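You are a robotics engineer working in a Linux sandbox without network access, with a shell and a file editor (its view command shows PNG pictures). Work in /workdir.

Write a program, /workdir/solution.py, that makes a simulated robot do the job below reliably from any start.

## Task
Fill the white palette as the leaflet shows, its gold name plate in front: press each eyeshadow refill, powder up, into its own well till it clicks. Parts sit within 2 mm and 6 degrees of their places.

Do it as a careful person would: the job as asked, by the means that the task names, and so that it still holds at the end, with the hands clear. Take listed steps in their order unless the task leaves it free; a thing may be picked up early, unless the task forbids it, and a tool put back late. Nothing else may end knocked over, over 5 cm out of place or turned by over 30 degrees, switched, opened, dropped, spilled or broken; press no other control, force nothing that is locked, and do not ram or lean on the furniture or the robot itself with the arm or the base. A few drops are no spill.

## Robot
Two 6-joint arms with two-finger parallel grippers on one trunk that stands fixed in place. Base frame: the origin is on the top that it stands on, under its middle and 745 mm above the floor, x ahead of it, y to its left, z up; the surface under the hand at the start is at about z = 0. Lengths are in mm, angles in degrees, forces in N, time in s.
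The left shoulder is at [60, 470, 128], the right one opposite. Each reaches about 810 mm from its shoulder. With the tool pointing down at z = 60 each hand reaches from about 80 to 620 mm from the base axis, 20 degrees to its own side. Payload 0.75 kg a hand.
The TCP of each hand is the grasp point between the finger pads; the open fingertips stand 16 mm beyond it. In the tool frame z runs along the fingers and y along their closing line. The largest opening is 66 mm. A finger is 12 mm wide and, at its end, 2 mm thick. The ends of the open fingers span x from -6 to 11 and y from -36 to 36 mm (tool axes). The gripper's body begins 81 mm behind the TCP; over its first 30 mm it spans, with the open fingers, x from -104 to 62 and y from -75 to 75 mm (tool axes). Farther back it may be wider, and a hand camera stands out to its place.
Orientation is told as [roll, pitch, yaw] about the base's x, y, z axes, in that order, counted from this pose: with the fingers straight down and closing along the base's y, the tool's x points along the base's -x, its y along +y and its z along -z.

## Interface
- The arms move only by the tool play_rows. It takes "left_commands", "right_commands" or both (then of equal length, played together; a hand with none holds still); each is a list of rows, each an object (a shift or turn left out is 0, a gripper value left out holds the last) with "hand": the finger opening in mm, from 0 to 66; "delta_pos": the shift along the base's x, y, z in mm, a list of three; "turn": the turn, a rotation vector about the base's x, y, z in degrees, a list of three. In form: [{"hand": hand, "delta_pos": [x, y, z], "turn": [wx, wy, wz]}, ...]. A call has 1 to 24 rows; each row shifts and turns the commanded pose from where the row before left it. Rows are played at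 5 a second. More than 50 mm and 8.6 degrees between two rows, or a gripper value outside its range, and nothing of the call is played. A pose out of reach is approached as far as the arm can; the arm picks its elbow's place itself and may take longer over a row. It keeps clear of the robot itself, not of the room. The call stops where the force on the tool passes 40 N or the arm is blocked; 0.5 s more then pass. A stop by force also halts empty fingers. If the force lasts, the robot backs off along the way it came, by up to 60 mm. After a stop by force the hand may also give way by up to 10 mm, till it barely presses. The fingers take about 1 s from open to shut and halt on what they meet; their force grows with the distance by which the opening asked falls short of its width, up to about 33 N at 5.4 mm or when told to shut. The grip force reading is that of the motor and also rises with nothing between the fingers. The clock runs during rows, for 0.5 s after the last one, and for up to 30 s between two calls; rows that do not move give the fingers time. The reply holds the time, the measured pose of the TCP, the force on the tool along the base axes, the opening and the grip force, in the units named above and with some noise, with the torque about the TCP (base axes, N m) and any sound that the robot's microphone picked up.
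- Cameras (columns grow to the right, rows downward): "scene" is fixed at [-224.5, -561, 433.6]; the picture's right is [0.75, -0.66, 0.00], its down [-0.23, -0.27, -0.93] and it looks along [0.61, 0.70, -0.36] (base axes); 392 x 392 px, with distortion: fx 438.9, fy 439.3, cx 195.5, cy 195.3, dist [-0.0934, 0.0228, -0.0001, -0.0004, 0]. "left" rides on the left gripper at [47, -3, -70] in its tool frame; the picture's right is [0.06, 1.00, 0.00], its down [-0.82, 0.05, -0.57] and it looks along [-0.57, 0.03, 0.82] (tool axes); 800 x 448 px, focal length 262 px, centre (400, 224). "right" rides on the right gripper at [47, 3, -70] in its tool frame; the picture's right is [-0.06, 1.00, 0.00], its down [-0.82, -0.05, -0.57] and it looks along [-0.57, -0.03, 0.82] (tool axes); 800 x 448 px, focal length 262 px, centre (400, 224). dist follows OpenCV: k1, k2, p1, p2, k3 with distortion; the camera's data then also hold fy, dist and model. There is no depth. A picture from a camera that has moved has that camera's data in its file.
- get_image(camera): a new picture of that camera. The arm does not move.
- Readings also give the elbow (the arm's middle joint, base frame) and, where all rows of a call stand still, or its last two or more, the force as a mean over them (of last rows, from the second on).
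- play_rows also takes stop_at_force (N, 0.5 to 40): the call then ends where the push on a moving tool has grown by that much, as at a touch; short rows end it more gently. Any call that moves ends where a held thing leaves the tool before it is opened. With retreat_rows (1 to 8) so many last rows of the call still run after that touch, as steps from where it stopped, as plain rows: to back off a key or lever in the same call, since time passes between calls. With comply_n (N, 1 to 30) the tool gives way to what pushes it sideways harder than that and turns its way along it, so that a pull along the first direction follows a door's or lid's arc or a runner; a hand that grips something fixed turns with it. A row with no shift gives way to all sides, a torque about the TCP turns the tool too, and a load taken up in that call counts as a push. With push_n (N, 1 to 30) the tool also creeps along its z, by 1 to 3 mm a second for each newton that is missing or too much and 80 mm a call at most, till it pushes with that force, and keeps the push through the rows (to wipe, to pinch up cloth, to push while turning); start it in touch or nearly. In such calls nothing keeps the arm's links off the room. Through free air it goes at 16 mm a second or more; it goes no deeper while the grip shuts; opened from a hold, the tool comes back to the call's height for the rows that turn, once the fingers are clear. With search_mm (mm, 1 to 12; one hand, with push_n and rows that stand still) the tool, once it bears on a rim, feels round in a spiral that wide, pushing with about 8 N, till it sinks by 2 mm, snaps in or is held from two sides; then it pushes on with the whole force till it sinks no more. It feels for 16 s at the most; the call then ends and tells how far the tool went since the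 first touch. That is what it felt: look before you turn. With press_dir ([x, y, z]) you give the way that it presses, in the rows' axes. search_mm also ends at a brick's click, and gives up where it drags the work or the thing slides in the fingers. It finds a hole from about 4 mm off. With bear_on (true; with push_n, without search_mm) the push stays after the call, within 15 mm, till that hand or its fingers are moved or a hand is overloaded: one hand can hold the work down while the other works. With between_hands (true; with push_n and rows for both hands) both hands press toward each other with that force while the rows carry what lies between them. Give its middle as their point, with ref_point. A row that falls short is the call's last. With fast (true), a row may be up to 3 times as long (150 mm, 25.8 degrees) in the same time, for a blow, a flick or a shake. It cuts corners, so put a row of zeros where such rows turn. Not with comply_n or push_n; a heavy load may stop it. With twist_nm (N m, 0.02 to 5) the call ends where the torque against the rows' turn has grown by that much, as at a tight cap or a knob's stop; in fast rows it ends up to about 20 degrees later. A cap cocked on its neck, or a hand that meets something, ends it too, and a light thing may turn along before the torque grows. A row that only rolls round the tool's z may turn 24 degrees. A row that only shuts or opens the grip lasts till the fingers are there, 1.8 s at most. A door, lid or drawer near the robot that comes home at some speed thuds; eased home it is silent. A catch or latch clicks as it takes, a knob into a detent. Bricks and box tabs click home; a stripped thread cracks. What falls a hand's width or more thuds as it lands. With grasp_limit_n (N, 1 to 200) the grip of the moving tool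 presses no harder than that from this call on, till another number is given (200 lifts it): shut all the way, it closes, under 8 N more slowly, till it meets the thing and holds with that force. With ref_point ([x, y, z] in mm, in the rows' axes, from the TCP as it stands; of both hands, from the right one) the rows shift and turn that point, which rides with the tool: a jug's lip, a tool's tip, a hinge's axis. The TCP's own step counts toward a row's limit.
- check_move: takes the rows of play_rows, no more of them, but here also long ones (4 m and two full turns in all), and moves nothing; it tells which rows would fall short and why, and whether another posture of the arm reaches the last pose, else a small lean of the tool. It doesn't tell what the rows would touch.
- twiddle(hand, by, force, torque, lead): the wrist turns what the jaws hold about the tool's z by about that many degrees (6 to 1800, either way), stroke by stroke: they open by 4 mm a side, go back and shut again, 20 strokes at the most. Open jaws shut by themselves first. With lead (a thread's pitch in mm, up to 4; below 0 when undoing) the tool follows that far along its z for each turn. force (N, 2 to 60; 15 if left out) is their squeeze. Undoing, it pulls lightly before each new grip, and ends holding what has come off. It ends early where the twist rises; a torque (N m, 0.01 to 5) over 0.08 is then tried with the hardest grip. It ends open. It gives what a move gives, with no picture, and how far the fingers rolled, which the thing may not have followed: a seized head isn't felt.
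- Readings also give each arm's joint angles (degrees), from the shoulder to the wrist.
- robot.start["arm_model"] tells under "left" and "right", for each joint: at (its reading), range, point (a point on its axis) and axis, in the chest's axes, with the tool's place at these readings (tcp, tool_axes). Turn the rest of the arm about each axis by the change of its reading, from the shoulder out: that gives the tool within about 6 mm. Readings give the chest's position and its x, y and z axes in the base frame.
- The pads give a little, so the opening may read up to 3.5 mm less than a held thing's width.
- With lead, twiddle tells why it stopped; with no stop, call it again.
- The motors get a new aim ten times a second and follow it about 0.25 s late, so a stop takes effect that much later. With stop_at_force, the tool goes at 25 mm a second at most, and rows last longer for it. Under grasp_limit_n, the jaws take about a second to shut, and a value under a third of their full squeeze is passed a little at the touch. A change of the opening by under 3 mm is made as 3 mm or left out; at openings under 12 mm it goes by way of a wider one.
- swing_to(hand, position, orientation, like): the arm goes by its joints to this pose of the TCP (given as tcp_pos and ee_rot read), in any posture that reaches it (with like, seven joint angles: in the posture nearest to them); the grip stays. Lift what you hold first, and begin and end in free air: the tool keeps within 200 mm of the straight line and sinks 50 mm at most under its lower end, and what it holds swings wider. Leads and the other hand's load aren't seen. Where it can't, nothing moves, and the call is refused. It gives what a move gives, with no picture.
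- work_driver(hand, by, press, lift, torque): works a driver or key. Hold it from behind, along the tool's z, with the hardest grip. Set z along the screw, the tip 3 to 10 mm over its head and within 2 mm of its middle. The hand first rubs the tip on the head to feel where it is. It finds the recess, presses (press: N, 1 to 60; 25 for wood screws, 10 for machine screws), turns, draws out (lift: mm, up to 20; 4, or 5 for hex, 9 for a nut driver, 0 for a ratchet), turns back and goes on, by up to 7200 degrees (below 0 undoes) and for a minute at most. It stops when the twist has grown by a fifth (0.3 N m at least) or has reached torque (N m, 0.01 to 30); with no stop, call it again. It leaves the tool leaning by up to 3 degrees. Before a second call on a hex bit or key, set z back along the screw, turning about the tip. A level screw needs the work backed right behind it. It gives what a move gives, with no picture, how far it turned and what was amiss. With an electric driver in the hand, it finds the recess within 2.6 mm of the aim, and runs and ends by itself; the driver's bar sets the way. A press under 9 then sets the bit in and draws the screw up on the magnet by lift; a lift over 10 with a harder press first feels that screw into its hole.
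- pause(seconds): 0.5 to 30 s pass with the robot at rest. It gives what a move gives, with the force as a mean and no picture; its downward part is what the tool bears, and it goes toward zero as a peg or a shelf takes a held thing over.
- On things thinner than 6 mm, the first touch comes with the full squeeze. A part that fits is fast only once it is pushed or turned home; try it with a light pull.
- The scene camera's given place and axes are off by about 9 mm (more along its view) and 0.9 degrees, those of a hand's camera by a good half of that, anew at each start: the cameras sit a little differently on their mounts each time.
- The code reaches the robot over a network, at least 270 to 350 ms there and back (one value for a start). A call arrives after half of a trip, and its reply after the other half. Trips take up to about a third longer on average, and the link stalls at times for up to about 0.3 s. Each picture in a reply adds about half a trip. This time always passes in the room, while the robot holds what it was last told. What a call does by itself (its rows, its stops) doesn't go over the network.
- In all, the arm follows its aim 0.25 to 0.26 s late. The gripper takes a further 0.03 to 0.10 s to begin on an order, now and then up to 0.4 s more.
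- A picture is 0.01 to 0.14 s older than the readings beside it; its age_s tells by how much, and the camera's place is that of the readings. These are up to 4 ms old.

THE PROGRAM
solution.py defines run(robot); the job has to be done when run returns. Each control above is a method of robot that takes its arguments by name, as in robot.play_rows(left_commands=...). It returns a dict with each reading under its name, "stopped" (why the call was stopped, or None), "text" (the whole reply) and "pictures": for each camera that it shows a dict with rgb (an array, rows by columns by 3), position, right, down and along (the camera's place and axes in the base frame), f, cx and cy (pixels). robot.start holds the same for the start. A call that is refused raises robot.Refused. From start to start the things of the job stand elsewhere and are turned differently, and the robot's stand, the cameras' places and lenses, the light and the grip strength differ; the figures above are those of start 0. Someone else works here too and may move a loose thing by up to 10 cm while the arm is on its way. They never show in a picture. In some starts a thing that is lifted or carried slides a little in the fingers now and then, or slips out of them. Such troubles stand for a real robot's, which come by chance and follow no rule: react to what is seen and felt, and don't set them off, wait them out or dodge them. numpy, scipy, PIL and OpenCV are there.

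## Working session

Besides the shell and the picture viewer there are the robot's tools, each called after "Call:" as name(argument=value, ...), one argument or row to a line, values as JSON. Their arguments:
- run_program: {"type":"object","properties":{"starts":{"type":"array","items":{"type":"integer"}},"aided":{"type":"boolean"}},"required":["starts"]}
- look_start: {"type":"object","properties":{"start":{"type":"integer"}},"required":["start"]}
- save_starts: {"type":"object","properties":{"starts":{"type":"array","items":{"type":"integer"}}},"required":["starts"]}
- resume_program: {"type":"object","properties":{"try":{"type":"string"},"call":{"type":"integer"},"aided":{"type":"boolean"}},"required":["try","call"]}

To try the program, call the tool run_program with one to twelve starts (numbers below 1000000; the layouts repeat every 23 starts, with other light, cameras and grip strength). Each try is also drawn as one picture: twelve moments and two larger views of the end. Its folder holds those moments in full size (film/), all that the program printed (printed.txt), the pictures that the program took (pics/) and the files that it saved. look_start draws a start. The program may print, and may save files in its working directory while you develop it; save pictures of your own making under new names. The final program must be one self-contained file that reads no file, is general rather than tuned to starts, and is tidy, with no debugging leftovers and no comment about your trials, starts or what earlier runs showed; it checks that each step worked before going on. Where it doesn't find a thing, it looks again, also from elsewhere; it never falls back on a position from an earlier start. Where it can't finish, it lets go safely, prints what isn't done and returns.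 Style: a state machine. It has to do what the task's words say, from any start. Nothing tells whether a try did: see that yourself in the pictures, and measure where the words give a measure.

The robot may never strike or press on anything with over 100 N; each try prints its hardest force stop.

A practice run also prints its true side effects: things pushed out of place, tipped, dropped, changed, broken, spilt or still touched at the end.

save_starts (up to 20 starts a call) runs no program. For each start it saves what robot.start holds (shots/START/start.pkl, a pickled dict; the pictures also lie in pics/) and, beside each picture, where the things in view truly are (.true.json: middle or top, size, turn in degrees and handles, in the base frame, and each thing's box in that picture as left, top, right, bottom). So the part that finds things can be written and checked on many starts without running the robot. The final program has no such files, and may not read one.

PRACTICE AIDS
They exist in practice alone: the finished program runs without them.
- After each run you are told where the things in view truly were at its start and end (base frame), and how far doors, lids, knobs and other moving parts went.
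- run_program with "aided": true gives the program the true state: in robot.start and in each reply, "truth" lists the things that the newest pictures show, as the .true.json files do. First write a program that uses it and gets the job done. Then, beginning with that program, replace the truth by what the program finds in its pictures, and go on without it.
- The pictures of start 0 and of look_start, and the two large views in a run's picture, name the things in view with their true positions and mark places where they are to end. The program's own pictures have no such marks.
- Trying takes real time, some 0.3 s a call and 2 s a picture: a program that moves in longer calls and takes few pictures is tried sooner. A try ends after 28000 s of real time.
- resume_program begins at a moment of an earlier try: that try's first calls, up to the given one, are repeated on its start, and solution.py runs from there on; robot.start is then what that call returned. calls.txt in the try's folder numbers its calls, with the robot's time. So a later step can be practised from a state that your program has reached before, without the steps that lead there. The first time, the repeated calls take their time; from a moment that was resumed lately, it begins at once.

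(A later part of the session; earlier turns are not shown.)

```bash
cd /workdir; cat src/d_job.py
```

```text
# ---------------------------------------------------------------- planning a carry

LEANS = {0: 0.0, 12: 0.5, 24: 1.6, 33: 4.0}  # a leaning hand reaches farther, at that cost
RELAY_COST = 3.0  # of setting a refill down for the other hand
GRIP_DEPTH = 5.5  # of the fingertips below the powder
SEAT = pose(t=[0, 0, STANDS_OUT])
QUARTERS = [pose(yawed(angle)) for angle in (0, 90, 180, 270)]

# The refill goes in tilted, its lowest corner first, and slides into the well's corner, which sets it right.
# Each stage gives how far that corner is short of the well's corner and how high it is above the palette.
TILT = 9.0
OVER, NEAR, IN = [(15, 36)], [(13, 25), (9, 13)], [(4.5, -1), (-1, -3.2), (-2.5, -8.7)]


def grasp(refill, lean):
    return refill @ hand_at([0, 0, -GRIP_DEPTH], 0, lean)


def between_fingers(held):
    """A refill's pose in the tool frame once the fingers have centred and squared it."""
    pitch = np.degrees(np.arctan2(-held[0, 2], -held[2, 2]))
    return pose(turn([0, pitch, 0]) @ DOWN, held[:3, 3] * [1, 0, 1])


def insertion(arm, well, held, stages):
    """The hand's poses at these stages. The leading corner is the one farthest from the shoulder."""
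    away = np.r_[np.sign((well[:3, 3] - arm.shoulder) @ well[:3, :2]), 0]
    R = turn(TILT * np.cross([0, 0, 1], away))
    corner = R @ (15 * away - [0, 0, REFILL_HEIGHT])
    return [well @ pose(R, (WELL_HALF - short) * away + [0, 0, height] - corner) @ inv(held) for short, height in stages]


def cheapest(options):
    return min(options, key=lambda option: option[0], default=(np.inf, None))


def way_into(arm, well, held):
    """The cost and the pose of the well, counted from the side from which the arm fills it best."""
    def strain(side):
        over, down = insertion(arm, side, held, OVER + IN[-1:])
        return arm.strain(over, down, raised(down, 25))

    return cheapest((strain(well @ Q), well @ Q) for Q in QUARTERS)


def way_onto(arm, spots, held):
    """The cost and the pose of the first of the spots on which the arm can set its refill down."""
    for spot in spots:
        cost, place = cheapest((arm.strain(raised(spot @ Q, 40) @ inv(held)), spot @ Q) for Q in QUARTERS)
        if cost < np.inf:
            return cost, place
    return np.inf, None


def finger_room(hand, opening, obstacles):
    """How far the open fingers stay from the obstacles, each a top's pose with its half sizes."""
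    outline = [[x, side * (opening / 2 + y), z] for x in (-3, 3, 9) for side in (-1, 1) for y, z in ((0, 16), (2, 16), (6, 9))]
    points = apply(hand, outline)
    return min(gap(T, half, points[points[:, 2] < T[2, 3] - 1]).min(initial=20) for T, half in obstacles)


@dataclass
class Pick:
    arm: Arm
    refill: np.ndarray  # counted from the side that the hand faces
    lean: float
    opening: float
    relay: bool


# ---------------------------------------------------------------- the job

FACING = -90.0  # the palette's yaw with its name plate toward the robot
WALL = np.array([0, -15.0, -5.0])  # where the fingertips take the palette: between two wells, near its middle
POSTS = [(230, 170, 170), (290, 20, 170), (370, 190, 160), (200, 60, 190), (300, 130, 150), (220, 290, 170), (380, 300, 160)]
MOST_TRIES = 10
MOST_TROUBLES = 40


class Job:
    """The state machine. Each state is a method that returns the next one; any Trouble leads to recover."""

    def __init__(self, robot):
        self.robot = robot
        self.sounds = []
        self.arms = [Arm(robot, side, self.sounds) for side in ('right', 'left')]
        self.arm = self.arms[0]  # the one at work
        self.leaflet = None  # the printed shade for each well
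        self.misprint = {}  # for each well, how its refill's shade differs from the printed one
        self.palette = None
        self.loose = {}  # for each well, the last sighting of its refill
        self.filled = set()  # the wells that hold their refills
        self.clicked = set()
        self.given_up = {}
        self.k = None  # the number of the well at hand
        self.last_place = None  # of its refill
        self.pick = None
        self.held = None  # the pose, in the tool frame, of what the hand holds
        self.tries = Counter()

    def run(self):
        state = self.begin
        while state:
            try:
                state = state()
            except Trouble as trouble:
                print(f'{state.__name__}: {trouble}')
                state = self.recover if self.may_try('troubles', MOST_TROUBLES) else None
        self.finish()

    def may_try(self, what, most):
        self.tries[what] += 1
        return self.tries[what] <= most

    def use(self, arm):
        """Clears the way for that arm."""
        for other in self.arms:
            if other is not arm:
                self.arm = other
                other.park()
        self.arm = arm

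    # ---- what is known and seen

    def well(self, k):
        return self.palette @ pose(t=WELLS[k])

    def shades(self):
        return self.leaflet + (np.median(list(self.misprint.values()), 0) if len(self.misprint) > 2 else 0)

    def well_for(self, tint):
        """The well to which a refill of that shade belongs, or None."""
        unlike = unlikeness(tint, self.shades())
        return int(unlike.argmin()) if unlike.min() < 1.4 else None

    def obstacles(self):
        refills = [s.pose for k, s in self.loose.items() if k != self.k] + [self.well(k) @ SEAT for k in self.filled]
        return [(self.palette, PALETTE_HALF)] + [(T, 15.0) for T in refills]

    def free_spots(self):
        """Clear places among the things on the board, those nearest to both arms first."""
        things = self.obstacles() + [(self.last_place, 15.0)]
        corners = np.vstack([apply(T, CORNERS * np.r_[half * np.ones(2), 0]) for T, half in things])
        low, high = corners.min(0) + 10, corners.max(0) - 10
        points = grid(np.arange(low[0], high[0], 8), np.arange(low[1], high[1], 8), [BOARD_TOP + REFILL_HEIGHT]).reshape(-1, 3)
        room = np.min([gap(T, half, points) for T, half in things[:-1]], 0)
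        reach = np.max([norm(points - arm.shoulder, axis=1) for arm in self.arms], 0)
        best = np.argsort(reach + 8 * np.maximum(0, 38 - room))
        return [pose(self.palette[:3, :3], points[n]) for n in best[room[best] > 24][:60:6]]

    def look(self):
        view = self.arm.look()
        if self.held is not None:
            view.hidden = view.hidden_with([self.arm.tool @ self.held])
        return view

    def see_palette(self, view):
        astray = {self.k} if self.held is None and self.k not in self.loose else set()
        T = find_palette(view, self.filled, set(range(len(WELLS))) - self.filled - astray, self.palette)
        if T is not None:
            self.palette = self.arm.level(view, T)
        return T is not None

    def take_stock(self, view):
        """Notes all that the view shows: the leaflet, the palette and the refills."""
        if self.leaflet is None:
            self.leaflet = read_leaflet(view)
        palette_seen = self.see_palette(view)
        if self.palette is None or self.leaflet is None:
            return
        overview = Overview(view, self.palette)
        for sighting in sorted(overview.on_board(), key=lambda s: s.clearness):
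            k = self.well_for(sighting.shade)
            if k is not None and k not in self.filled:
                self.loose[k] = sighting
                self.misprint[k] = sighting.shade - self.leaflet[k]
        if self.k is None or self.k in self.loose or self.k in self.filled or self.held is not None:
            return
        if palette_seen and self.lies_in_well(view, self.k) and self.tries['press', self.k] < 2:
            self.filled.add(self.k)
            return
        for sighting in sorted(overview.astray(self.shades()[self.k]), key=lambda s: s.clearness):
            if self.well_for(sighting.shade) == self.k:
                self.loose[self.k] = sighting

    def lies_in_well(self, view, k):
        """Whether the view shows the right refill in that well, powder up."""
        seat = self.well(k) @ SEAT
        T, clearness = measure_refill(view, [seat], 4, FLAT, whole=False)
        tint = shade(np.median(powder_colours(view, T), 0), Overview(view, self.palette).ground(seat[:3, 3]))
        return clearness > Overview.CLEAR and norm((T - seat)[:2, 3]) < 3 and unlikeness(tint, self.shades()).argmin() == k

    def holds_refill(self):
        return self.arm.shut and 25 < self.arm.opening < 34

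    def heard_click(self):
        return any('snap' in sound for sound in self.sounds)

    def check_hold(self, view):
        """Follows the refill where it has slid in the fingers. Returns whether it is still held well."""
        if not self.holds_refill():
            raise Trouble('the refill is no longer in the fingers')
        T = follow_slide(view, self.arm.tool @ self.held)
        if T is None:
            return False
        self.held = between_fingers(inv(self.arm.tool) @ T)
        slide = difference(self.held, inv(grasp(np.eye(4), self.pick.lean)))
        return norm(slide[:3]) < 9 and norm(slide[3:]) < 15

    def plan(self, arms):
        """The best way for one of the arms to take the refill at hand, or None."""
        sighting, obstacles, spots = self.loose[self.k], self.obstacles(), self.free_spots()
        options = []
        for arm, lean in itertools.product(arms, LEANS):
            held = inv(grasp(np.eye(4), lean))
            direct = way_into(arm, self.well(self.k), held)[0] if sighting.flat else np.inf
            relay = way_onto(arm, spots[:1], held)[0] + RELAY_COST
            for refill in (sighting.pose @ Q for Q in QUARTERS):
                hand = grasp(refill, lean)
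                cost = LEANS[lean] + min(direct, relay) + arm.strain(hand, raised(hand, 75))
                for opening, tight in ((44, 0), (38, 0.6)):
                    crowding = max(0, 7 - finger_room(hand, opening, obstacles)) / 2
                    options.append((cost + tight + crowding, Pick(arm, refill, lean, opening, relay < direct)))
        cost, pick = cheapest(options)
        return pick if cost < np.inf else None

    # ---- states: getting ready

    def begin(self):
        for self.arm in self.arms:
            self.take_stock(self.arm.view_of(self.robot.start))
        return self.survey

    def posts(self):
        """The places from which to look about: above where a refill was lost, then on both sides of the palette."""
        if self.last_place is not None:
            for turned, height in ((0, 100), (70, 120), (-70, 120)):
                point = np.r_[self.last_place[:2, 3], height]
                hands = [hand_at(point, self.arm.bearing(self.last_place) + turned, lean) for lean in LEANS]
                yield from [(self.arm, hand) for hand in hands if self.arm.strain(hand) < np.inf][:1]
        middle = np.mean([arm.now[1, 3] for arm in self.arms])
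        if self.palette is None:
            yield self.arms[int(middle > 0)], hand_at([240, middle, 170])
        for (x, aside, z), arm in itertools.product(POSTS, self.arms):
            yield arm, hand_at([x, (middle if self.palette is None else self.palette[1, 3]) + arm.sign * aside, z])

    def survey(self):
        """Looks from one place after another until all that is missing has been seen."""
        wanted = set(range(len(WELLS))) - self.filled if self.k is None else {self.k}
        for arm, hand in self.posts():
            if arm.strain(hand) < np.inf:
                self.use(arm)
                arm.travel(hand, opening=66)
                self.take_stock(self.look())
                if wanted <= self.filled | set(self.loose):
                    return self.choose
        if self.leaflet is None or self.palette is None:
            print('The palette or its leaflet was not found.')
            return None
        if self.k is not None and not self.may_try(('survey', self.k), 1):
            self.given_up[self.k] = 'its refill was not found'
        return self.choose

    def choose(self):
        """Takes the first well of the leaflet's order that is not done."""
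        if self.heard_click():
            self.filled.add(self.k)
            self.clicked.add(self.k)
        self.sounds.clear()
        if abs(wrap(yaw_of(self.palette) - FACING)) > 11 and not self.filled and self.may_try('turn', 4):
            return self.turn_palette
        k = next((k for k in range(len(WELLS)) if k not in self.clicked and k not in self.given_up), None)
        if k != self.k:
            self.k, self.last_place = k, None
        if k is None:
            return self.inspect
        if not self.may_try(k, MOST_TRIES):
            self.given_up[k] = 'its refill did not click in after many tries'
            return self.choose
        return self.press if k in self.filled else self.locate if k in self.loose else self.survey

    def turn_palette(self):
        """Lifts the empty palette by a wall between two wells and sets it down with its name plate in front."""
        def ends(arm, side):
            hand = hand_at(WALL, side)
            return arm.strain(self.palette @ hand, raised(self.place_for_palette() @ hand, 30)), (arm, hand)

        cost, (arm, hand) = cheapest(ends(arm, side) for arm in self.arms for side in (0, 180))
        if cost == np.inf:
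            raise Trouble('the palette is out of reach')
        self.use(arm)
        for height in (90, 30):
            arm.travel(raised(self.palette @ hand, height), opening=32)
            before = self.palette
            if not self.see_palette(self.look()) or norm(difference(self.palette, before)) > height / 2:
                return self.survey
        arm.move(raised(self.palette @ hand, 12), step=6)
        arm.move(self.palette @ hand, step=5)
        arm.grip(0)
        if not 11 < arm.opening < 19:
            raise Trouble("the fingers missed the palette's wall")
        self.held = inv(arm.now) @ self.palette
        start, end = arm.now, self.place_for_palette() @ inv(self.held)
        arm.move(raised(start, 22), raised(end, 22), step=10)
        self.palette = arm.now @ self.held
        self.let_go(PALETTE_TOP)
        arm.rise(110)
        return self.choose if self.see_palette(self.look()) else self.survey

    def place_for_palette(self):
        """The palette facing the robot where it is, or just beside that where refills are in the way."""
        refills = np.array([s.pose[:3, 3] for s in self.loose.values()]).reshape(-1, 3)
        shifts = grid(*[np.arange(-24, 25, 8)] * 2, [0]).reshape(-1, 3)
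        places = [pose(yawed(FACING), self.palette[:3, 3] + shift) for shift in shifts]
        return cheapest((norm(shift) / 3 - gap(T, PALETTE_HALF, refills).min(initial=50), T) for shift, T in zip(shifts, places))[1]

    # ---- states: one refill

    def locate(self):
        """Looks at the refill from above, with the hand that is to take it."""
        self.last_place = self.loose[self.k].pose
        self.pick = self.plan(self.arms)
        del self.loose[self.k]
        if self.pick is None:
            raise Trouble('the refill or its well is out of reach')
        self.use(self.pick.arm)
        self.arm.travel(raised(grasp(self.pick.refill, self.pick.lean), 75), opening=self.pick.opening)
        self.take_stock(self.look())
        if self.k not in self.loose or norm((self.loose[self.k].pose - self.last_place)[:2, 3]) > 35:
            return self.choose
        self.last_place = self.loose[self.k].pose
        self.pick = self.plan([self.arm])
        return self.take_refill if self.pick else self.choose

    def take_refill(self):
        arm, pick, flat = self.arm, self.pick, self.loose.pop(self.k).flat

        def measure(refill, radius):
            refill, clearness = measure_refill(self.look(), turned_a_little(refill), radius, CLOSE_BY if flat else ANYHOW, flat)
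            if clearness < Overview.CLEAR:
                raise Trouble('the refill is not where it was')
            return refill

        arm.travel(raised(grasp(pick.refill, pick.lean), 28), opening=pick.opening)
        refill = measure(pick.refill, 10)
        hand = grasp(refill, pick.lean)
        arm.move(raised(hand, 13), step=6)
        arm.move(hand, step=5)
        if arm.now[2, 3] > hand[2, 3] + 1.8:
            arm.move(hand, step=5)
        arm.grip(0)
        if not self.holds_refill():
            raise Trouble('the fingers missed the refill')
        self.held = between_fingers(inv(arm.now) @ measure(refill, 7))
        arm.rise()
        return self.set_down if pick.relay else self.carry

    def set_down(self):
        """Lays the refill on a clear spot of the board, for the other hand or a better grip."""
        arm = self.arm
        for last in (False, True):
            spot = way_onto(arm, self.free_spots(), self.held)[1]
            if spot is None:
                raise Trouble('there is no clear spot within reach')
            arm.travel(raised(spot, 14 if last else 40) @ inv(self.held))
            if not last:
                view = self.look()
                self.take_stock(view)
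                self.check_hold(view)
        self.last_place = spot
        self.let_go(spot[2, 3])
        arm.rise()
        self.loose[self.k] = Sighting(spot, self.shades()[self.k], 0.0, True)
        return self.choose

    def carry(self):
        """Brings the refill, tilted, to just above its well."""
        arm = self.arm
        cost, well = way_into(arm, self.well(self.k), self.held)
        if cost == np.inf or not self.may_try(('carry', self.k, self.tries[self.k]), 4):
            return self.set_down
        for stages, off in ((OVER, 25), (NEAR, 8)):
            goals = insertion(arm, well, self.held, stages)
            arm.travel(*goals) if stages is OVER else arm.move(*goals, step=5)
            view = self.look()
            if not self.see_palette(view):
                return self.seek_palette
            if not self.check_hold(view):
                return self.set_down
            well = squared_up(self.well(self.k), yaw_of(well))
            if norm(difference(insertion(arm, well, self.held, stages)[-1], arm.now)[:2]) > off:
                arm.rise()
                return self.carry
        return self.insert

    def seek_palette(self):
        """Looks for the palette from higher up, the refill in hand."""
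        self.arm.rise()
        self.arm.move(hand_at([self.palette[0, 3] - 40, self.palette[1, 3] + 60 * self.arm.sign, 140]))
        return self.carry if self.see_palette(self.look()) else self.set_down

    def insert(self):
        arm = self.arm

        def in_well():
            return inv(squared_up(self.well(self.k), yaw_of(arm.now @ self.held))) @ arm.now @ self.held

        def depth():
            """Of the two corners beside the leading one: they stay on the rim unless the refill is in."""
            return -np.sort(apply(in_well(), 15 * CORNERS - [0, 0, REFILL_HEIGHT])[:, 2])[1:3].mean()

        well = squared_up(self.well(self.k), yaw_of(arm.now @ self.held))
        goals = insertion(arm, well, self.held, IN)
        arm.move(*goals, step=2.5)
        if depth() < 1.5:
            arm.move(raised(goals[-1], -2), step=2.5, down=True)
        view = self.look()
        if self.see_palette(view) and self.check_hold(view) and depth() > 0.8 and norm(in_well()[:2, 3]) < 7 or self.heard_click():
            self.last_place = self.well(self.k)
            self.held = None
            arm.grip(39)
            self.filled.add(self.k)
            arm.rise(50)
            return self.press
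        arm.rise()
        return self.carry

    def press(self):
        """Presses on the refill's rim with both fingertips until it clicks."""
        def ease(arm, Q, lean):
            hand = Q @ hand_at([0, 0, 0], 0, lean)
            change = 1 if arm is not self.arm else abs(wrap(heading_of(self.well(self.k) @ hand) - heading_of(arm.now))) / 150
            return arm.strain(raised(self.well(self.k) @ hand, 35)) + LEANS[lean] + 2 * change, (arm, hand)

        cost, (arm, hand) = cheapest(itertools.starmap(ease, itertools.product(self.arms, QUARTERS, LEANS)))
        if cost == np.inf:
            raise Trouble('the well is out of reach')
        self.use(arm)
        arm.travel(raised(self.well(self.k) @ hand, 24), opening=25)
        view = self.look()
        self.last_place = self.well(self.k)
        if not self.see_palette(view) or not self.lies_in_well(view, self.k) or not self.may_try(('press', self.k), 2):
            self.filled.remove(self.k)
            return self.choose
        if norm((self.well(self.k) - self.last_place)[:2, 3]) > 15:
            return self.choose
        hand = self.well(self.k) @ hand
        arm.move(raised(hand, 11), step=4)
        arm.move(raised(hand, -3 * self.tries['press', self.k]), step=2.5, down=True)
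        arm.rise()
        return self.choose

    # ---- states: troubles and the end

    def let_go(self, height):
        """Lowers what the hand holds until its top is at that height, and opens the fingers a little."""
        above = (self.arm.now @ self.held)[2, 3] - height
        self.held = None
        self.arm.move(raised(self.arm.now, -above - 1), step=4)
        self.arm.grip(self.arm.opening + 12)

    def recover(self):
        """Keeps a refill that is still in the fingers; else frees the hand, so that it can look again."""
        if self.held is not None:
            self.arm.grip(0)
            if self.holds_refill() and self.may_try(('keep', self.k), 3):
                self.arm.rise()
                return self.set_down
        self.free_hand()
        return self.survey if self.k is None else self.choose

    def free_hand(self):
        arm = self.arm
        if self.held is not None:
            self.last_place = arm.now @ self.held
            if arm.opening > 5:
                self.let_go(PALETTE_TOP if arm.opening < 20 else BOARD_TOP + REFILL_HEIGHT)
            self.held = None
        elif arm.shut:
            arm.grip(min(66, arm.opening + 12))
        arm.rise()

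    def inspect(self):
        """Looks at the palette from above; a well that does not show its refill is taken up again."""
        unseen = set(self.clicked)
        for arm, hand in self.posts_over_palette():
            self.use(arm)
            arm.travel(hand, opening=66)
            view = self.look()
            if self.see_palette(view):
                unseen = {k for k in unseen if not self.lies_in_well(view, k)}
            if not unseen:
                break
        for k in unseen:
            self.given_up[k] = 'its refill clicked, but does not show in place'
        return None

    def posts_over_palette(self):
        x, y, _ = self.palette[:3, 3]
        posts = [(arm, hand_at([x + ahead, y + arm.sign * 20, 130])) for ahead in (-20, 30) for arm in self.arms]
        return sorted((post for post in posts if post[0].strain(post[1]) < np.inf), key=lambda post: post[0] is not self.arm)

    def finish(self):
        for step in (self.free_hand, *(arm.park for arm in self.arms)):
            try:
                step()
            except Trouble as trouble:
                print(f'finish: {trouble}')
        for k in range(len(WELLS)):
            if k in self.given_up or k not in self.clicked:
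                print(f"Not done: well {k + 1}, {self.given_up.get(k, 'it was not reached')}.")
        if len(self.clicked) == len(WELLS) and not self.given_up:
            print('All refills have clicked into their wells.')


def run(robot):
    Job(robot).run()
```

```bash
cd /workdir; cat dev/sm.sh; cat dev/spy.py; cat dev/build.sh; ls runs | tail -12; dev/sm.sh 021_start8 021_start10 021_start19 2>&1 | cut -c1-220 | head -70
```

```text
#!/bin/sh
# short state summary of runs
for r in "$@"; do echo "== $r"; python3 - "$r" <<'PY'
import sys,re
out=[];last=None
for l in open(f'/workdir/runs/{sys.argv[1]}/trace.txt'):
    m=re.match(r'\[(\d+) (\d+)s\] (\w+) (\w*) (\w+)',l)
    if m:
        if m[4]!=last: out.append(f'\n{m[4]}[{m[1]}]:'); last=m[4]
        out.append({'take_refill':'take','locate':'loc','insert':'ins'}.get(m[3],m[3].upper() if m[3] not in('carry','press') else m[3])+('' if m[3] not in('take_refill','press') else '/'+m[5][0]))
    elif 'TROUBLE' in l or 'REFUSED' in l: out.append('<'+l.strip()[:110]+'>')
    elif 'heard' in l: out.append(re.search(r"heard: ([^']*)",l)[1])
    elif re.match(r'\s+pal \d+ False',l): out.append('nopal'+l.split()[1])
    elif re.match(r'\s+hold False',l): out.append('NOHOLD')
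    elif re.match(r'\s+lies \w+ False',l): out.append('nolies')
    elif re.match(r'\s+plan \(',l):
        p=l.split('(')[1].replace("'",'').replace(')','').split(', '); s=f'({p[2]},{p[3]}{p[4].strip()[:1]})'
        if out[-1][0]=='(': out[-1]=s
        else: out.append(s)
print(' '.join(out))
PY
done


# ================= practice only: logging =================
import pickle, time, traceback
np.set_printoptions(precision=1, suppress=True, linewidth=200)
NAMES = 'gold pink cream purple red orange black brown teal'.split()
LOG = open('trace.txt', 'w')
REPLIES = []
TRUTH = {}
def note(*a):
    print(*a, file=LOG, flush=True)
class Spy:
    def __init__(s, r):
        s.r = r; s.start = r.start; s.Refused = r.Refused; s.n = 0; s.t = 0; s.hook = None
        s.keep(r.start); pickle.dump(r.start, open('start.pkl', 'wb'))
    def keep(s, rep):
        for t in rep.get('truth', []): TRUTH[t['name']] = t
    def __getattr__(s, n):
        def f(**k):
            if s.hook: k = s.hook(n, k) or k
            try: rep = getattr(s.r, n)(**k)
            except s.Refused as e:
                note('   REFUSED', e); raise
            s.n += 1; s.t = rep.get('t', s.t)
            REPLIES.append((n, k, {**rep, 'pictures': {c: {a: b for a, b in p.items() if a != 'rgb'} for c, p in rep.get('pictures', {}).items()}}))
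            heard = [l for l in rep['text'].splitlines() if l.startswith('heard')]
            if heard or rep.get('stopped'): note('   call', s.n, n, heard, rep.get('stopped'))
            if n == 'get_image': s.keep(rep)
            return rep
        return f
def _wrap(name, after):
    old = getattr(Job, name)
    def f(self, *a, **k):
        r = old(self, *a, **k); after(self, r, *a); return r
    f.__name__ = name; setattr(Job, name, f)
def _state(name):
    old = getattr(Job, name)
    def f(self):
        note(f'[{self.robot.n} {self.robot.t:.0f}s] {name}', NAMES[self.k] if self.k is not None else '', self.arm.side)
        try: return old(self)
        except Trouble as e:
            note('   TROUBLE', e); raise
    f.__name__ = name; setattr(Job, name, f)
for _n in 'begin survey turn_palette locate take_refill set_down carry seek_palette insert press recover inspect finish'.split():
    if hasattr(Job, _n): _state(_n)
def _tr(self):
    t = TRUTH.get(NAMES[self.k] + ' eyeshadow refill') if self.k is not None else None
    return t and (t['centre'], t['yaw'], t['tilt'])
def _pal(self, r, v):
    t = TRUTH.get('white refill palette')
    note('     pal', self.robot.n, r and (self.palette[:2, 3], round(yaw_of(self.palette), 1), turn_of(self.arm.twist)[:2], round(self.arm.shift[2], 1)), 'true', t and (t['centre'], t['yaw']))
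_wrap('see_palette', _pal)
_wrap('take_stock', lambda self, r, v: note('     stock', {NAMES[k]: tuple(s.pose[:3 - s.flat, 3].round().astype(int).tolist()) for k, s in self.loose.items()}, 'true', _tr(self)))
_wrap('plan', lambda self, p, a: note('     plan', p and (p.arm.side, round(yaw_of(p.refill)), p.lean, p.opening, 'relay' * int(p.relay))))
_wrap('lies_in_well', lambda self, r, v, k: note('     lies', NAMES[k], r, _tr(self)))
def _hold(self, r, v):
    X = inv(squared_up(self.well(self.k), yaw_of(self.arm.now @ self.held))) @ self.arm.now @ self.held
    note('     hold', r, difference(self.held, inv(grasp(np.eye(4), self.pick.lean))), 'at', X[:3, 3], turn_of(X[:3, :3]), 'z', np.sort(apply(X, 15 * CORNERS - [0, 0, 13])[:, 2])[:3], self.arm.opening)
_wrap('check_hold', _hold)
def run(robot):
    spy = Spy(robot); t0 = time.process_time()
    try:
        job = Job(spy)
        if 'inject' in globals(): inject(job, spy)
        job.run()
        print('calls', spy.n, 't', round(spy.t), 'cpu', round(time.process_time() - t0))
    except Exception:
        note(traceback.format_exc()); raise
    finally:
        pickle.dump(REPLIES, open('replies.pkl', 'wb'))
#!/bin/sh
# usage: build.sh [extra dev files]
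cd /workdir && cat src/a_base.py src/b_see.py src/c_arm.py src/d_job.py "$@" > solution.py && python3 -c "import ast;ast.parse(open('solution.py').read())" && wc -l solution.py
018_start2
019_start27
019_start35
019_start44
019_start56
019_start64
019_start74
020_start2
020_start8
021_start10
021_start19
021_start8
== 021_start8

[0]: BEGIN nopal0 nopal0 SURVEY 
gold[9]: loc (12,44) nolies SURVEY loc (24,44) take/r carry ins press/r snap 
pink[37]: loc (0,44) take/l carry ins carry ins press/l snap 
cream[69]: loc (0,44r) take/r SET_DOWN loc (12,44) nopal88 (12,44) take/l carry ins press/l snap 
purple[108]: loc (12,44) take/r carry ins press/r snap 
red[132]: loc (0,44) take/l carry ins press/l snap 
orange[155]: loc (0,44) nopal157 (0,44) take/l carry ins press/l snap 
black[178]: loc (0,44) loc (0,44) take/l carry ins press/l snap 
brown[202]: loc (24,44) take/r carry ins press/r snap 
teal[226]: loc (0,44) loc (0,44) nopal231 (0,44) take/l carry nopal240 SEEK_PALETTE carry ins press/l snap 
[255]: INSPECT nolies FINISH
== 021_start10

[0]: BEGIN nopal0 SURVEY TURN_PALETTE 
gold[17]: loc (0,44) nopal19 (0,44) take/l carry ins press/l snap 
pink[39]: loc (0,44) take/l carry NOHOLD SET_DOWN NOHOLD loc (0,44) nopal58 (0,44) take/l carry ins press/l snap 
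cream[79]: loc (24,44) nopal81 (24,44) take/l carry ins nopal94 carry ins press/l snap 
purple[108]: loc (24,44) nopal111 (24,44) take/l carry ins press/l snap 
red[131]: loc (0,44) take/l carry ins press/l snap 
orange[153]: loc (0,44) nopal155 (0,44) take/l carry ins press/l snap 
black[175]: loc (0,44) take/l carry ins carry ins carry ins carry ins press/l snap 
brown[221]: loc (12,44) nopal223 (12,44) take/l carry ins press/l snap 
teal[244]: loc (0,44) nopal246 (0,44) take/l carry ins press/l snap 
[266]: INSPECT nolies FINISH
== 021_start19

[0]: BEGIN nopal0 SURVEY TURN_PALETTE <TROUBLE the palette is out of reach> RECOVER SURVEY TURN_PALETTE <TROUBLE the palette is out of reach> RECOVER SURVEY TURN_PALETTE <TROUBLE the palette is out of reach> RECOVER SURV
gold[11]: loc (0,44) take/l carry ins carry ins carry ins carry ins carry SET_DOWN nopal55 loc (0,44) nopal61 (0,44) take/l carry ins press/l press/l snap 
pink[87]: loc (0,44) take/l carry ins press/l snap 
cream[109]: loc (12,44) take/r carry ins press/r snap 
purple[133]: loc (24,44) nopal136 (24,44) take/l carry ins press/l snap 
red[157]: loc (0,44) take/l carry ins press/l snap 
orange[179]: loc (0,44) nopal181 (0,44) take/l carry ins press/l snap 
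black[201]: loc (0,44) take/l carry ins press/l snap 
brown[223]: loc (12,44) nopal225 (12,44) take/l carry ins press/l snap 
teal[246]: loc (0,44) nopal248 (0,44) take/l carry ins press/l snap 
[268]: INSPECT FINISH
```

```bash
cd /workdir; sed 's/np.float64//g; s/array//g' runs/021_start10/trace.txt | awk '/^\[175 /,/^\[221 /' | cut -c1-200; echo; sed 's/np.float64//g; s/array//g' runs/021_start19/trace.txt | awk '/^\[11 /,/^\[87 /' | cut -c1-200
```

```text
[175 353s] locate black left
     plan ('left', 4, 0, 44, '')
     pal 177 (([320.9, 110.2]), (-91.0), ([-0.2, -1.8]), (0.4)) true ([308.0, 106.0, 17.0], -95.0)
     stock {'teal': (243, 336), 'brown': (371, -31), 'black': (306, 303)} true ([305.0, 300.0, 16.0], -90.0, 0)
     plan ('left', 4, 0, 44, '')
[177 358s] take_refill black left
[184 370s] carry black left
     pal 186 (([310.5, 113.4]), (-91.4), ([-1.9, -1.5]), (-1.3)) true ([308.0, 106.0, 17.0], -95.0)
     hold True [-0.9  0.   0.9  0.   0.1  0. ] at [-10.6  -0.4  40.2] [-10.6   8.4   0.3] z [22.6 27.  28.1] 29.0
     pal 188 (([310.3, 113.9]), (-91.3), ([-1.9, -1.6]), (-1.1)) true ([308.0, 106.0, 17.0], -95.0)
     hold True [-0.9  0.   0.9  0.   0.1  0. ] at [-4.5 -6.5 30.7] [-8.8  8.9 -0.1] z [13.5 18.1 18.1] 29.0
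[188 379s] insert black left
     pal 191 (([309.9, 112.4]), (-91.2), ([-2. , -1.6]), (-0.7)) true ([309.0, 106.0, 17.0], -95.0)
     hold True [-0.9  0.   0.9  0.   0.1  0. ] at [ 6.3  4.2 13.3] [-8.7  8.1 -0.3] z [-3.8  0.4  0.7] 29.2
[192 387s] carry black left
     pal 194 (([310.7, 113.2]), (-91.3), ([-2.1, -1.4]), (-0.6)) true ([309.0, 106.0, 17.0], -95.0)
     hold True [-0.9  0.   0.9  0.   0.1  0. ] at [ -9.4 -11.   56.6] [-9.   8.3  0.2] z [39.3 43.7 44. ] 29.0
     pal 196 (([310.9, 113.2]), (-91.2), ([-1.9, -1.5]), (-1.3)) true ([309.0, 106.0, 17.0], -95.0)
     hold True [-0.9  0.   0.9  0.   0.1  0. ] at [-9.2 -9.1 22.6] [-9.2 10.  -0.1] z [ 5.   9.8 10.2] 29.0
[196 392s] insert black left
     pal 199 (([310.2, 112.2]), (-91.2), ([-2. , -1.5]), (-0.9)) true ([309.0, 105.0, 17.0], -94.0)
     hold True [-0.9  0.   0.9  0.   0.1  0. ] at [ 7.   3.7 13.5] [-8.9  8.4  0.1] z [-3.7  0.7  1. ] 29.2
[200 401s] carry black left
     pal 202 (([311. , 112.6]), (-91.2), ([-2.1, -1.5]), (-0.5)) true ([309.0, 105.0, 17.0], -94.0)
     hold True [-0.9  0.   0.9  0.   0.1  0. ] at [ -8.7 -10.2  56.3] [-8.4  8.   0.3] z [39.3 43.4 43.7] 29.2
     pal 204 (([311.2, 112.9]), (-91.1), ([-1.9, -1.5]), (-1.5)) true ([309.0, 105.0, 17.0], -94.0)
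     hold True [-0.9  0.   0.9  0.   0.1  0. ] at [-10.5  -9.7  23.7] [-9.7 10.3 -0.4] z [ 5.9 11.  11.2] 29.2
[204 406s] insert black left
     pal 207 (([310.3, 111.8]), (-91.1), ([-2. , -1.6]), (-1.0)) true ([309.0, 105.0, 17.0], -94.0)
     hold True [-0.9  0.   0.9  0.   0.1  0. ] at [ 5.4  4.8 12.9] [-8.9  8.6 -0.1] z [-4.3  0.2  0.3] 29.2
[208 414s] carry black left
     pal 210 (([311.1, 112.3]), (-91.1), ([-2.1, -1.5]), (-0.6)) true ([309.0, 105.0, 17.0], -94.0)
     hold True [ 1.   0.  -0.2  0.  -8.6  0. ] at [-11.8 -11.4  57.6] [-8.6 -0.7  0.8] z [42.4 42.7 46.8] 29.2
     pal 212 (([311.5, 112.3]), (-91.0), ([-2.1, -1. ]), (-1.7)) true ([309.0, 105.0, 17.0], -94.0)
     hold True [ 1.   0.  -0.2  0.  -8.6  0. ] at [-8.6 -8.1 23.2] [-10.1  10.1  -0.3] z [ 5.3 10.6 10.6] 29.2
[212 419s] insert black left
     pal 214 (([312.1, 108.8]), (-90.0), ([-2.1, -1. ]), (-1.6)) true ([310.0, 102.0, 17.0], -93.0)
     hold True [ 1.   0.  -0.2  0.  -8.6  0. ] at [-0.   0.9 10.2] [-9.   9.3 -1.1] z [-7.2 -2.5 -2.4] 29.2
[216 427s] press black left
     pal 218 (([312. , 109.9]), (-89.9), ([-1.4, -2. ]), (0.5)) true ([310.0, 102.0, 17.0], -93.0)
     lies black True ([270.0, 58.0, 26.0], 177.0, 0)
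   call 219 play_rows ['heard: snap'] None
[221 436s] locate brown left

[11 23s] locate gold right
     plan ('left', -56, 0, 44, '')
     pal 14 (([292.3, 136.7]), (157.1), ([-0.2, -2. ]), (-1.0)) true ([283.0, 134.0, 17.0], 160.0)
     stock {'teal': (262, 352), 'orange': (370, 333), 'red': (366, 263), 'black': (308, 302), 'pink': (236, 263), 'brown': (366, -45), 'purple': (256, -135), 'cream': (360, -115), 'gold': (239, -24)} 
     plan ('left', -60, 0, 44, '')
[14 34s] take_refill gold left
[21 47s] carry gold left
     pal 23 (([283.4, 135.8]), (157.7), ([-0.2, -2.5]), (-1.6)) true ([283.0, 134.0, 17.0], 160.0)
     hold True [-1.2 -0.  -3.6  0.  -0.4  0. ] at [-5.4 15.8 61.4] [ 9.7  7.5 -0.7] z [44.2 48.2 49.3] 29.0
     pal 25 (([283.8, 135.9]), (157.9), ([-0.1, -2.5]), (-1.8)) true ([283.0, 134.0, 17.0], 160.0)
     hold True [-1.2 -0.  -3.6  0.  -0.4  0. ] at [-8.4  9.2 26.5] [ 9.7  9.6 -0.1] z [ 8.9 13.8 13.9] 29.0
[25 55s] insert gold left
     pal 28 (([284.6, 134.4]), (158.4), ([-0.1, -2.4]), (-1.3)) true ([283.0, 132.0, 17.0], 160.0)
     hold True [-1.2 -0.  -3.6  0.  -0.4  0. ] at [ 2.9 -1.5 12.1] [ 9.2  9.2 -0.7] z [-5.3 -0.6 -0.5] 29.0
[29 63s] carry gold left
     pal 31 (([285.6, 132.5]), (158.3), ([-0.6, -2.4]), (-0.6)) true ([283.0, 131.0, 17.0], 160.0)
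     hold True [-1.2 -0.  -3.6  0.  -0.4  0. ] at [-11.2  12.   56.3] [8.1 8.3 0.2] z [39.3 43.5 43.6] 29.0
     pal 33 (([284.2, 133.7]), (158.5), ([-0.1, -2.6]), (-1.8)) true ([283.0, 131.0, 17.0], 160.0)
     hold True [-1.2 -0.  -3.6  0.  -0.4  0. ] at [-7.1  9.4 24.4] [10.3  9.8 -0.2] z [ 6.6 11.7 11.9] 29.0
[33 68s] insert gold left
     pal 36 (([285.6, 131.2]), (159.1), ([-0.1, -2.4]), (-1.4)) true ([284.0, 128.0, 17.0], 161.0)
     hold True [-1.2 -0.  -3.6  0.  -0.4  0. ] at [ 3.  -2.  12.2] [ 9.   8.9 -1. ] z [-5.1 -0.5 -0.5] 29.0
[37 77s] carry gold left
     pal 39 (([285.3, 129. ]), (159.3), ([-0.1, -2.5]), (-1.7)) true ([285.0, 127.0, 17.0], 161.0)
     hold True [-1.2 -0.  -3.6  0.  -0.4  0. ] at [-11.4  14.1  55.5] [ 8.3  8.4 -0.1] z [38.5 42.8 42.9] 29.0
     pal 41 (([285.9, 129.4]), (159.4), ([-0.1, -2.5]), (-1.5)) true ([285.0, 127.0, 17.0], 161.0)
     hold True [-1.2 -0.  -3.6  0.  -0.4  0. ] at [-6.6  8.3 25.6] [ 9.8  9.3 -0.2] z [ 8.  12.8 13. ] 29.0
[41 82s] insert gold left
     pal 44 (([287.1, 127.2]), (160.0), ([-0.1, -2.5]), (-1.3)) true ([285.0, 125.0, 17.0], 162.0)
     hold True [-1.2 -0.  -3.6  0.  -0.4  0. ] at [ 2.6 -1.5 12.4] [ 9.3  9.  -0.6] z [-5.  -0.3 -0.2] 29.0
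[45 90s] carry gold left
     pal 47 (([286.5, 125.5]), (160.2), ([-0.1, -2.5]), (-1.5)) true ([286.0, 123.0, 17.0], 162.0)
     hold True [-1.2 -0.  -3.6  0.  -0.4  0. ] at [-10.7  11.7  55.2] [ 8.8  8.9 -0.3] z [38.  42.5 42.6] 29.0
     pal 49 (([286.7, 125.9]), (160.4), ([-0.1, -2.5]), (-1.9)) true ([286.0, 123.0, 17.0], 162.0)
     hold True [-1.2 -0.  -3.6  0.  -0.4  0. ] at [-7.8  9.5 26.8] [ 9.7  9.4 -0. ] z [ 9.2 14.1 14.3] 29.0
[49 95s] insert gold left
     pal 52 (([288.8, 121.8]), (161.0), ([-0.1, -2.4]), (-1.5)) true ([287.0, 119.0, 17.0], 163.0)
     hold True [-1.2 -0.  -3.6  0.  -0.4  0. ] at [ 2.2 -1.5 12. ] [ 8.9  8.7 -0.5] z [-5.3 -0.8 -0.7] 29.0
[53 104s] carry gold left
[53 104s] set_down gold left
     pal 55 False true ([287.0, 119.0, 17.0], 163.0)
     stock {'teal': (262, 352), 'orange': (370, 333), 'red': (366, 263), 'black': (308, 302), 'pink': (236, 263), 'brown': (366, -45), 'purple': (256, -135), 'cream': (360, -115)} true ([200.0, -1.0, 
     hold True [-1.2 -0.  -3.6  0.  -0.4  0. ] at [85.9  2.2 32. ] [-2.1  0.2  0.3] z [18.4 18.5 19.5] 29.0
[59 120s] locate gold left
     plan ('left', -109, 0, 44, '')
     pal 61 False true ([287.0, 119.0, 17.0], 163.0)
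     stock {'teal': (262, 352), 'orange': (370, 333), 'red': (366, 263), 'black': (308, 302), 'pink': (236, 263), 'brown': (363, -47), 'purple': (256, -135), 'cream': (360, -115), 'gold': (200, 4)} tr
     plan ('left', -109, 0, 44, '')
[61 122s] take_refill gold left
[69 138s] carry gold left
     pal 71 (([286.9, 121.1]), (161.0), ([ 0.5, -2.9]), (-1.5)) true ([287.0, 119.0, 17.0], 163.0)
     hold True [-1.7 -0.  -0.7  0.  -0.9  0. ] at [-12.4  -9.5  56.2] [-8.4  9.3  0.3] z [38.9 43.3 43.8] 29.0
     pal 73 (([287.5, 121.1]), (161.2), ([ 0.5, -3. ]), (-2.0)) true ([287.0, 119.0, 17.0], 163.0)
     hold True [-1.7 -0.  -0.7  0.  -0.9  0. ] at [-7.6 -7.9 27.9] [-9.2  9.3 -0. ] z [10.4 15.2 15.3] 29.0
[73 143s] insert gold left
     pal 75 (([287.5, 119. ]), (162.0), ([ 0.4, -3. ]), (-1.9)) true ([287.0, 116.0, 17.0], 164.0)
     hold True [-1.7 -0.  -0.7  0.  -0.9  0. ] at [ 1.7  2.9 10. ] [-8.9  9.1 -0.8] z [-7.3 -2.7 -2.6] 29.0
[77 152s] press gold left
     pal 79 (([288.7, 119.3]), (161.6), ([ 0.3, -2.4]), (-1.0)) true ([287.0, 116.0, 17.0], 164.0)
     lies gold True ([228.0, 77.0, 26.0], 74.0, 0)
[82 161s] press gold left
     pal 84 (([288.2, 118.6]), (162.0), ([-0.1, -2.2]), (-0.9)) true ([287.0, 116.0, 17.0], 164.0)
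     lies gold True ([227.0, 77.0, 26.0], 74.0, 0)
   call 86 play_rows ['heard: snap'] None
[87 170s] locate pink left
```

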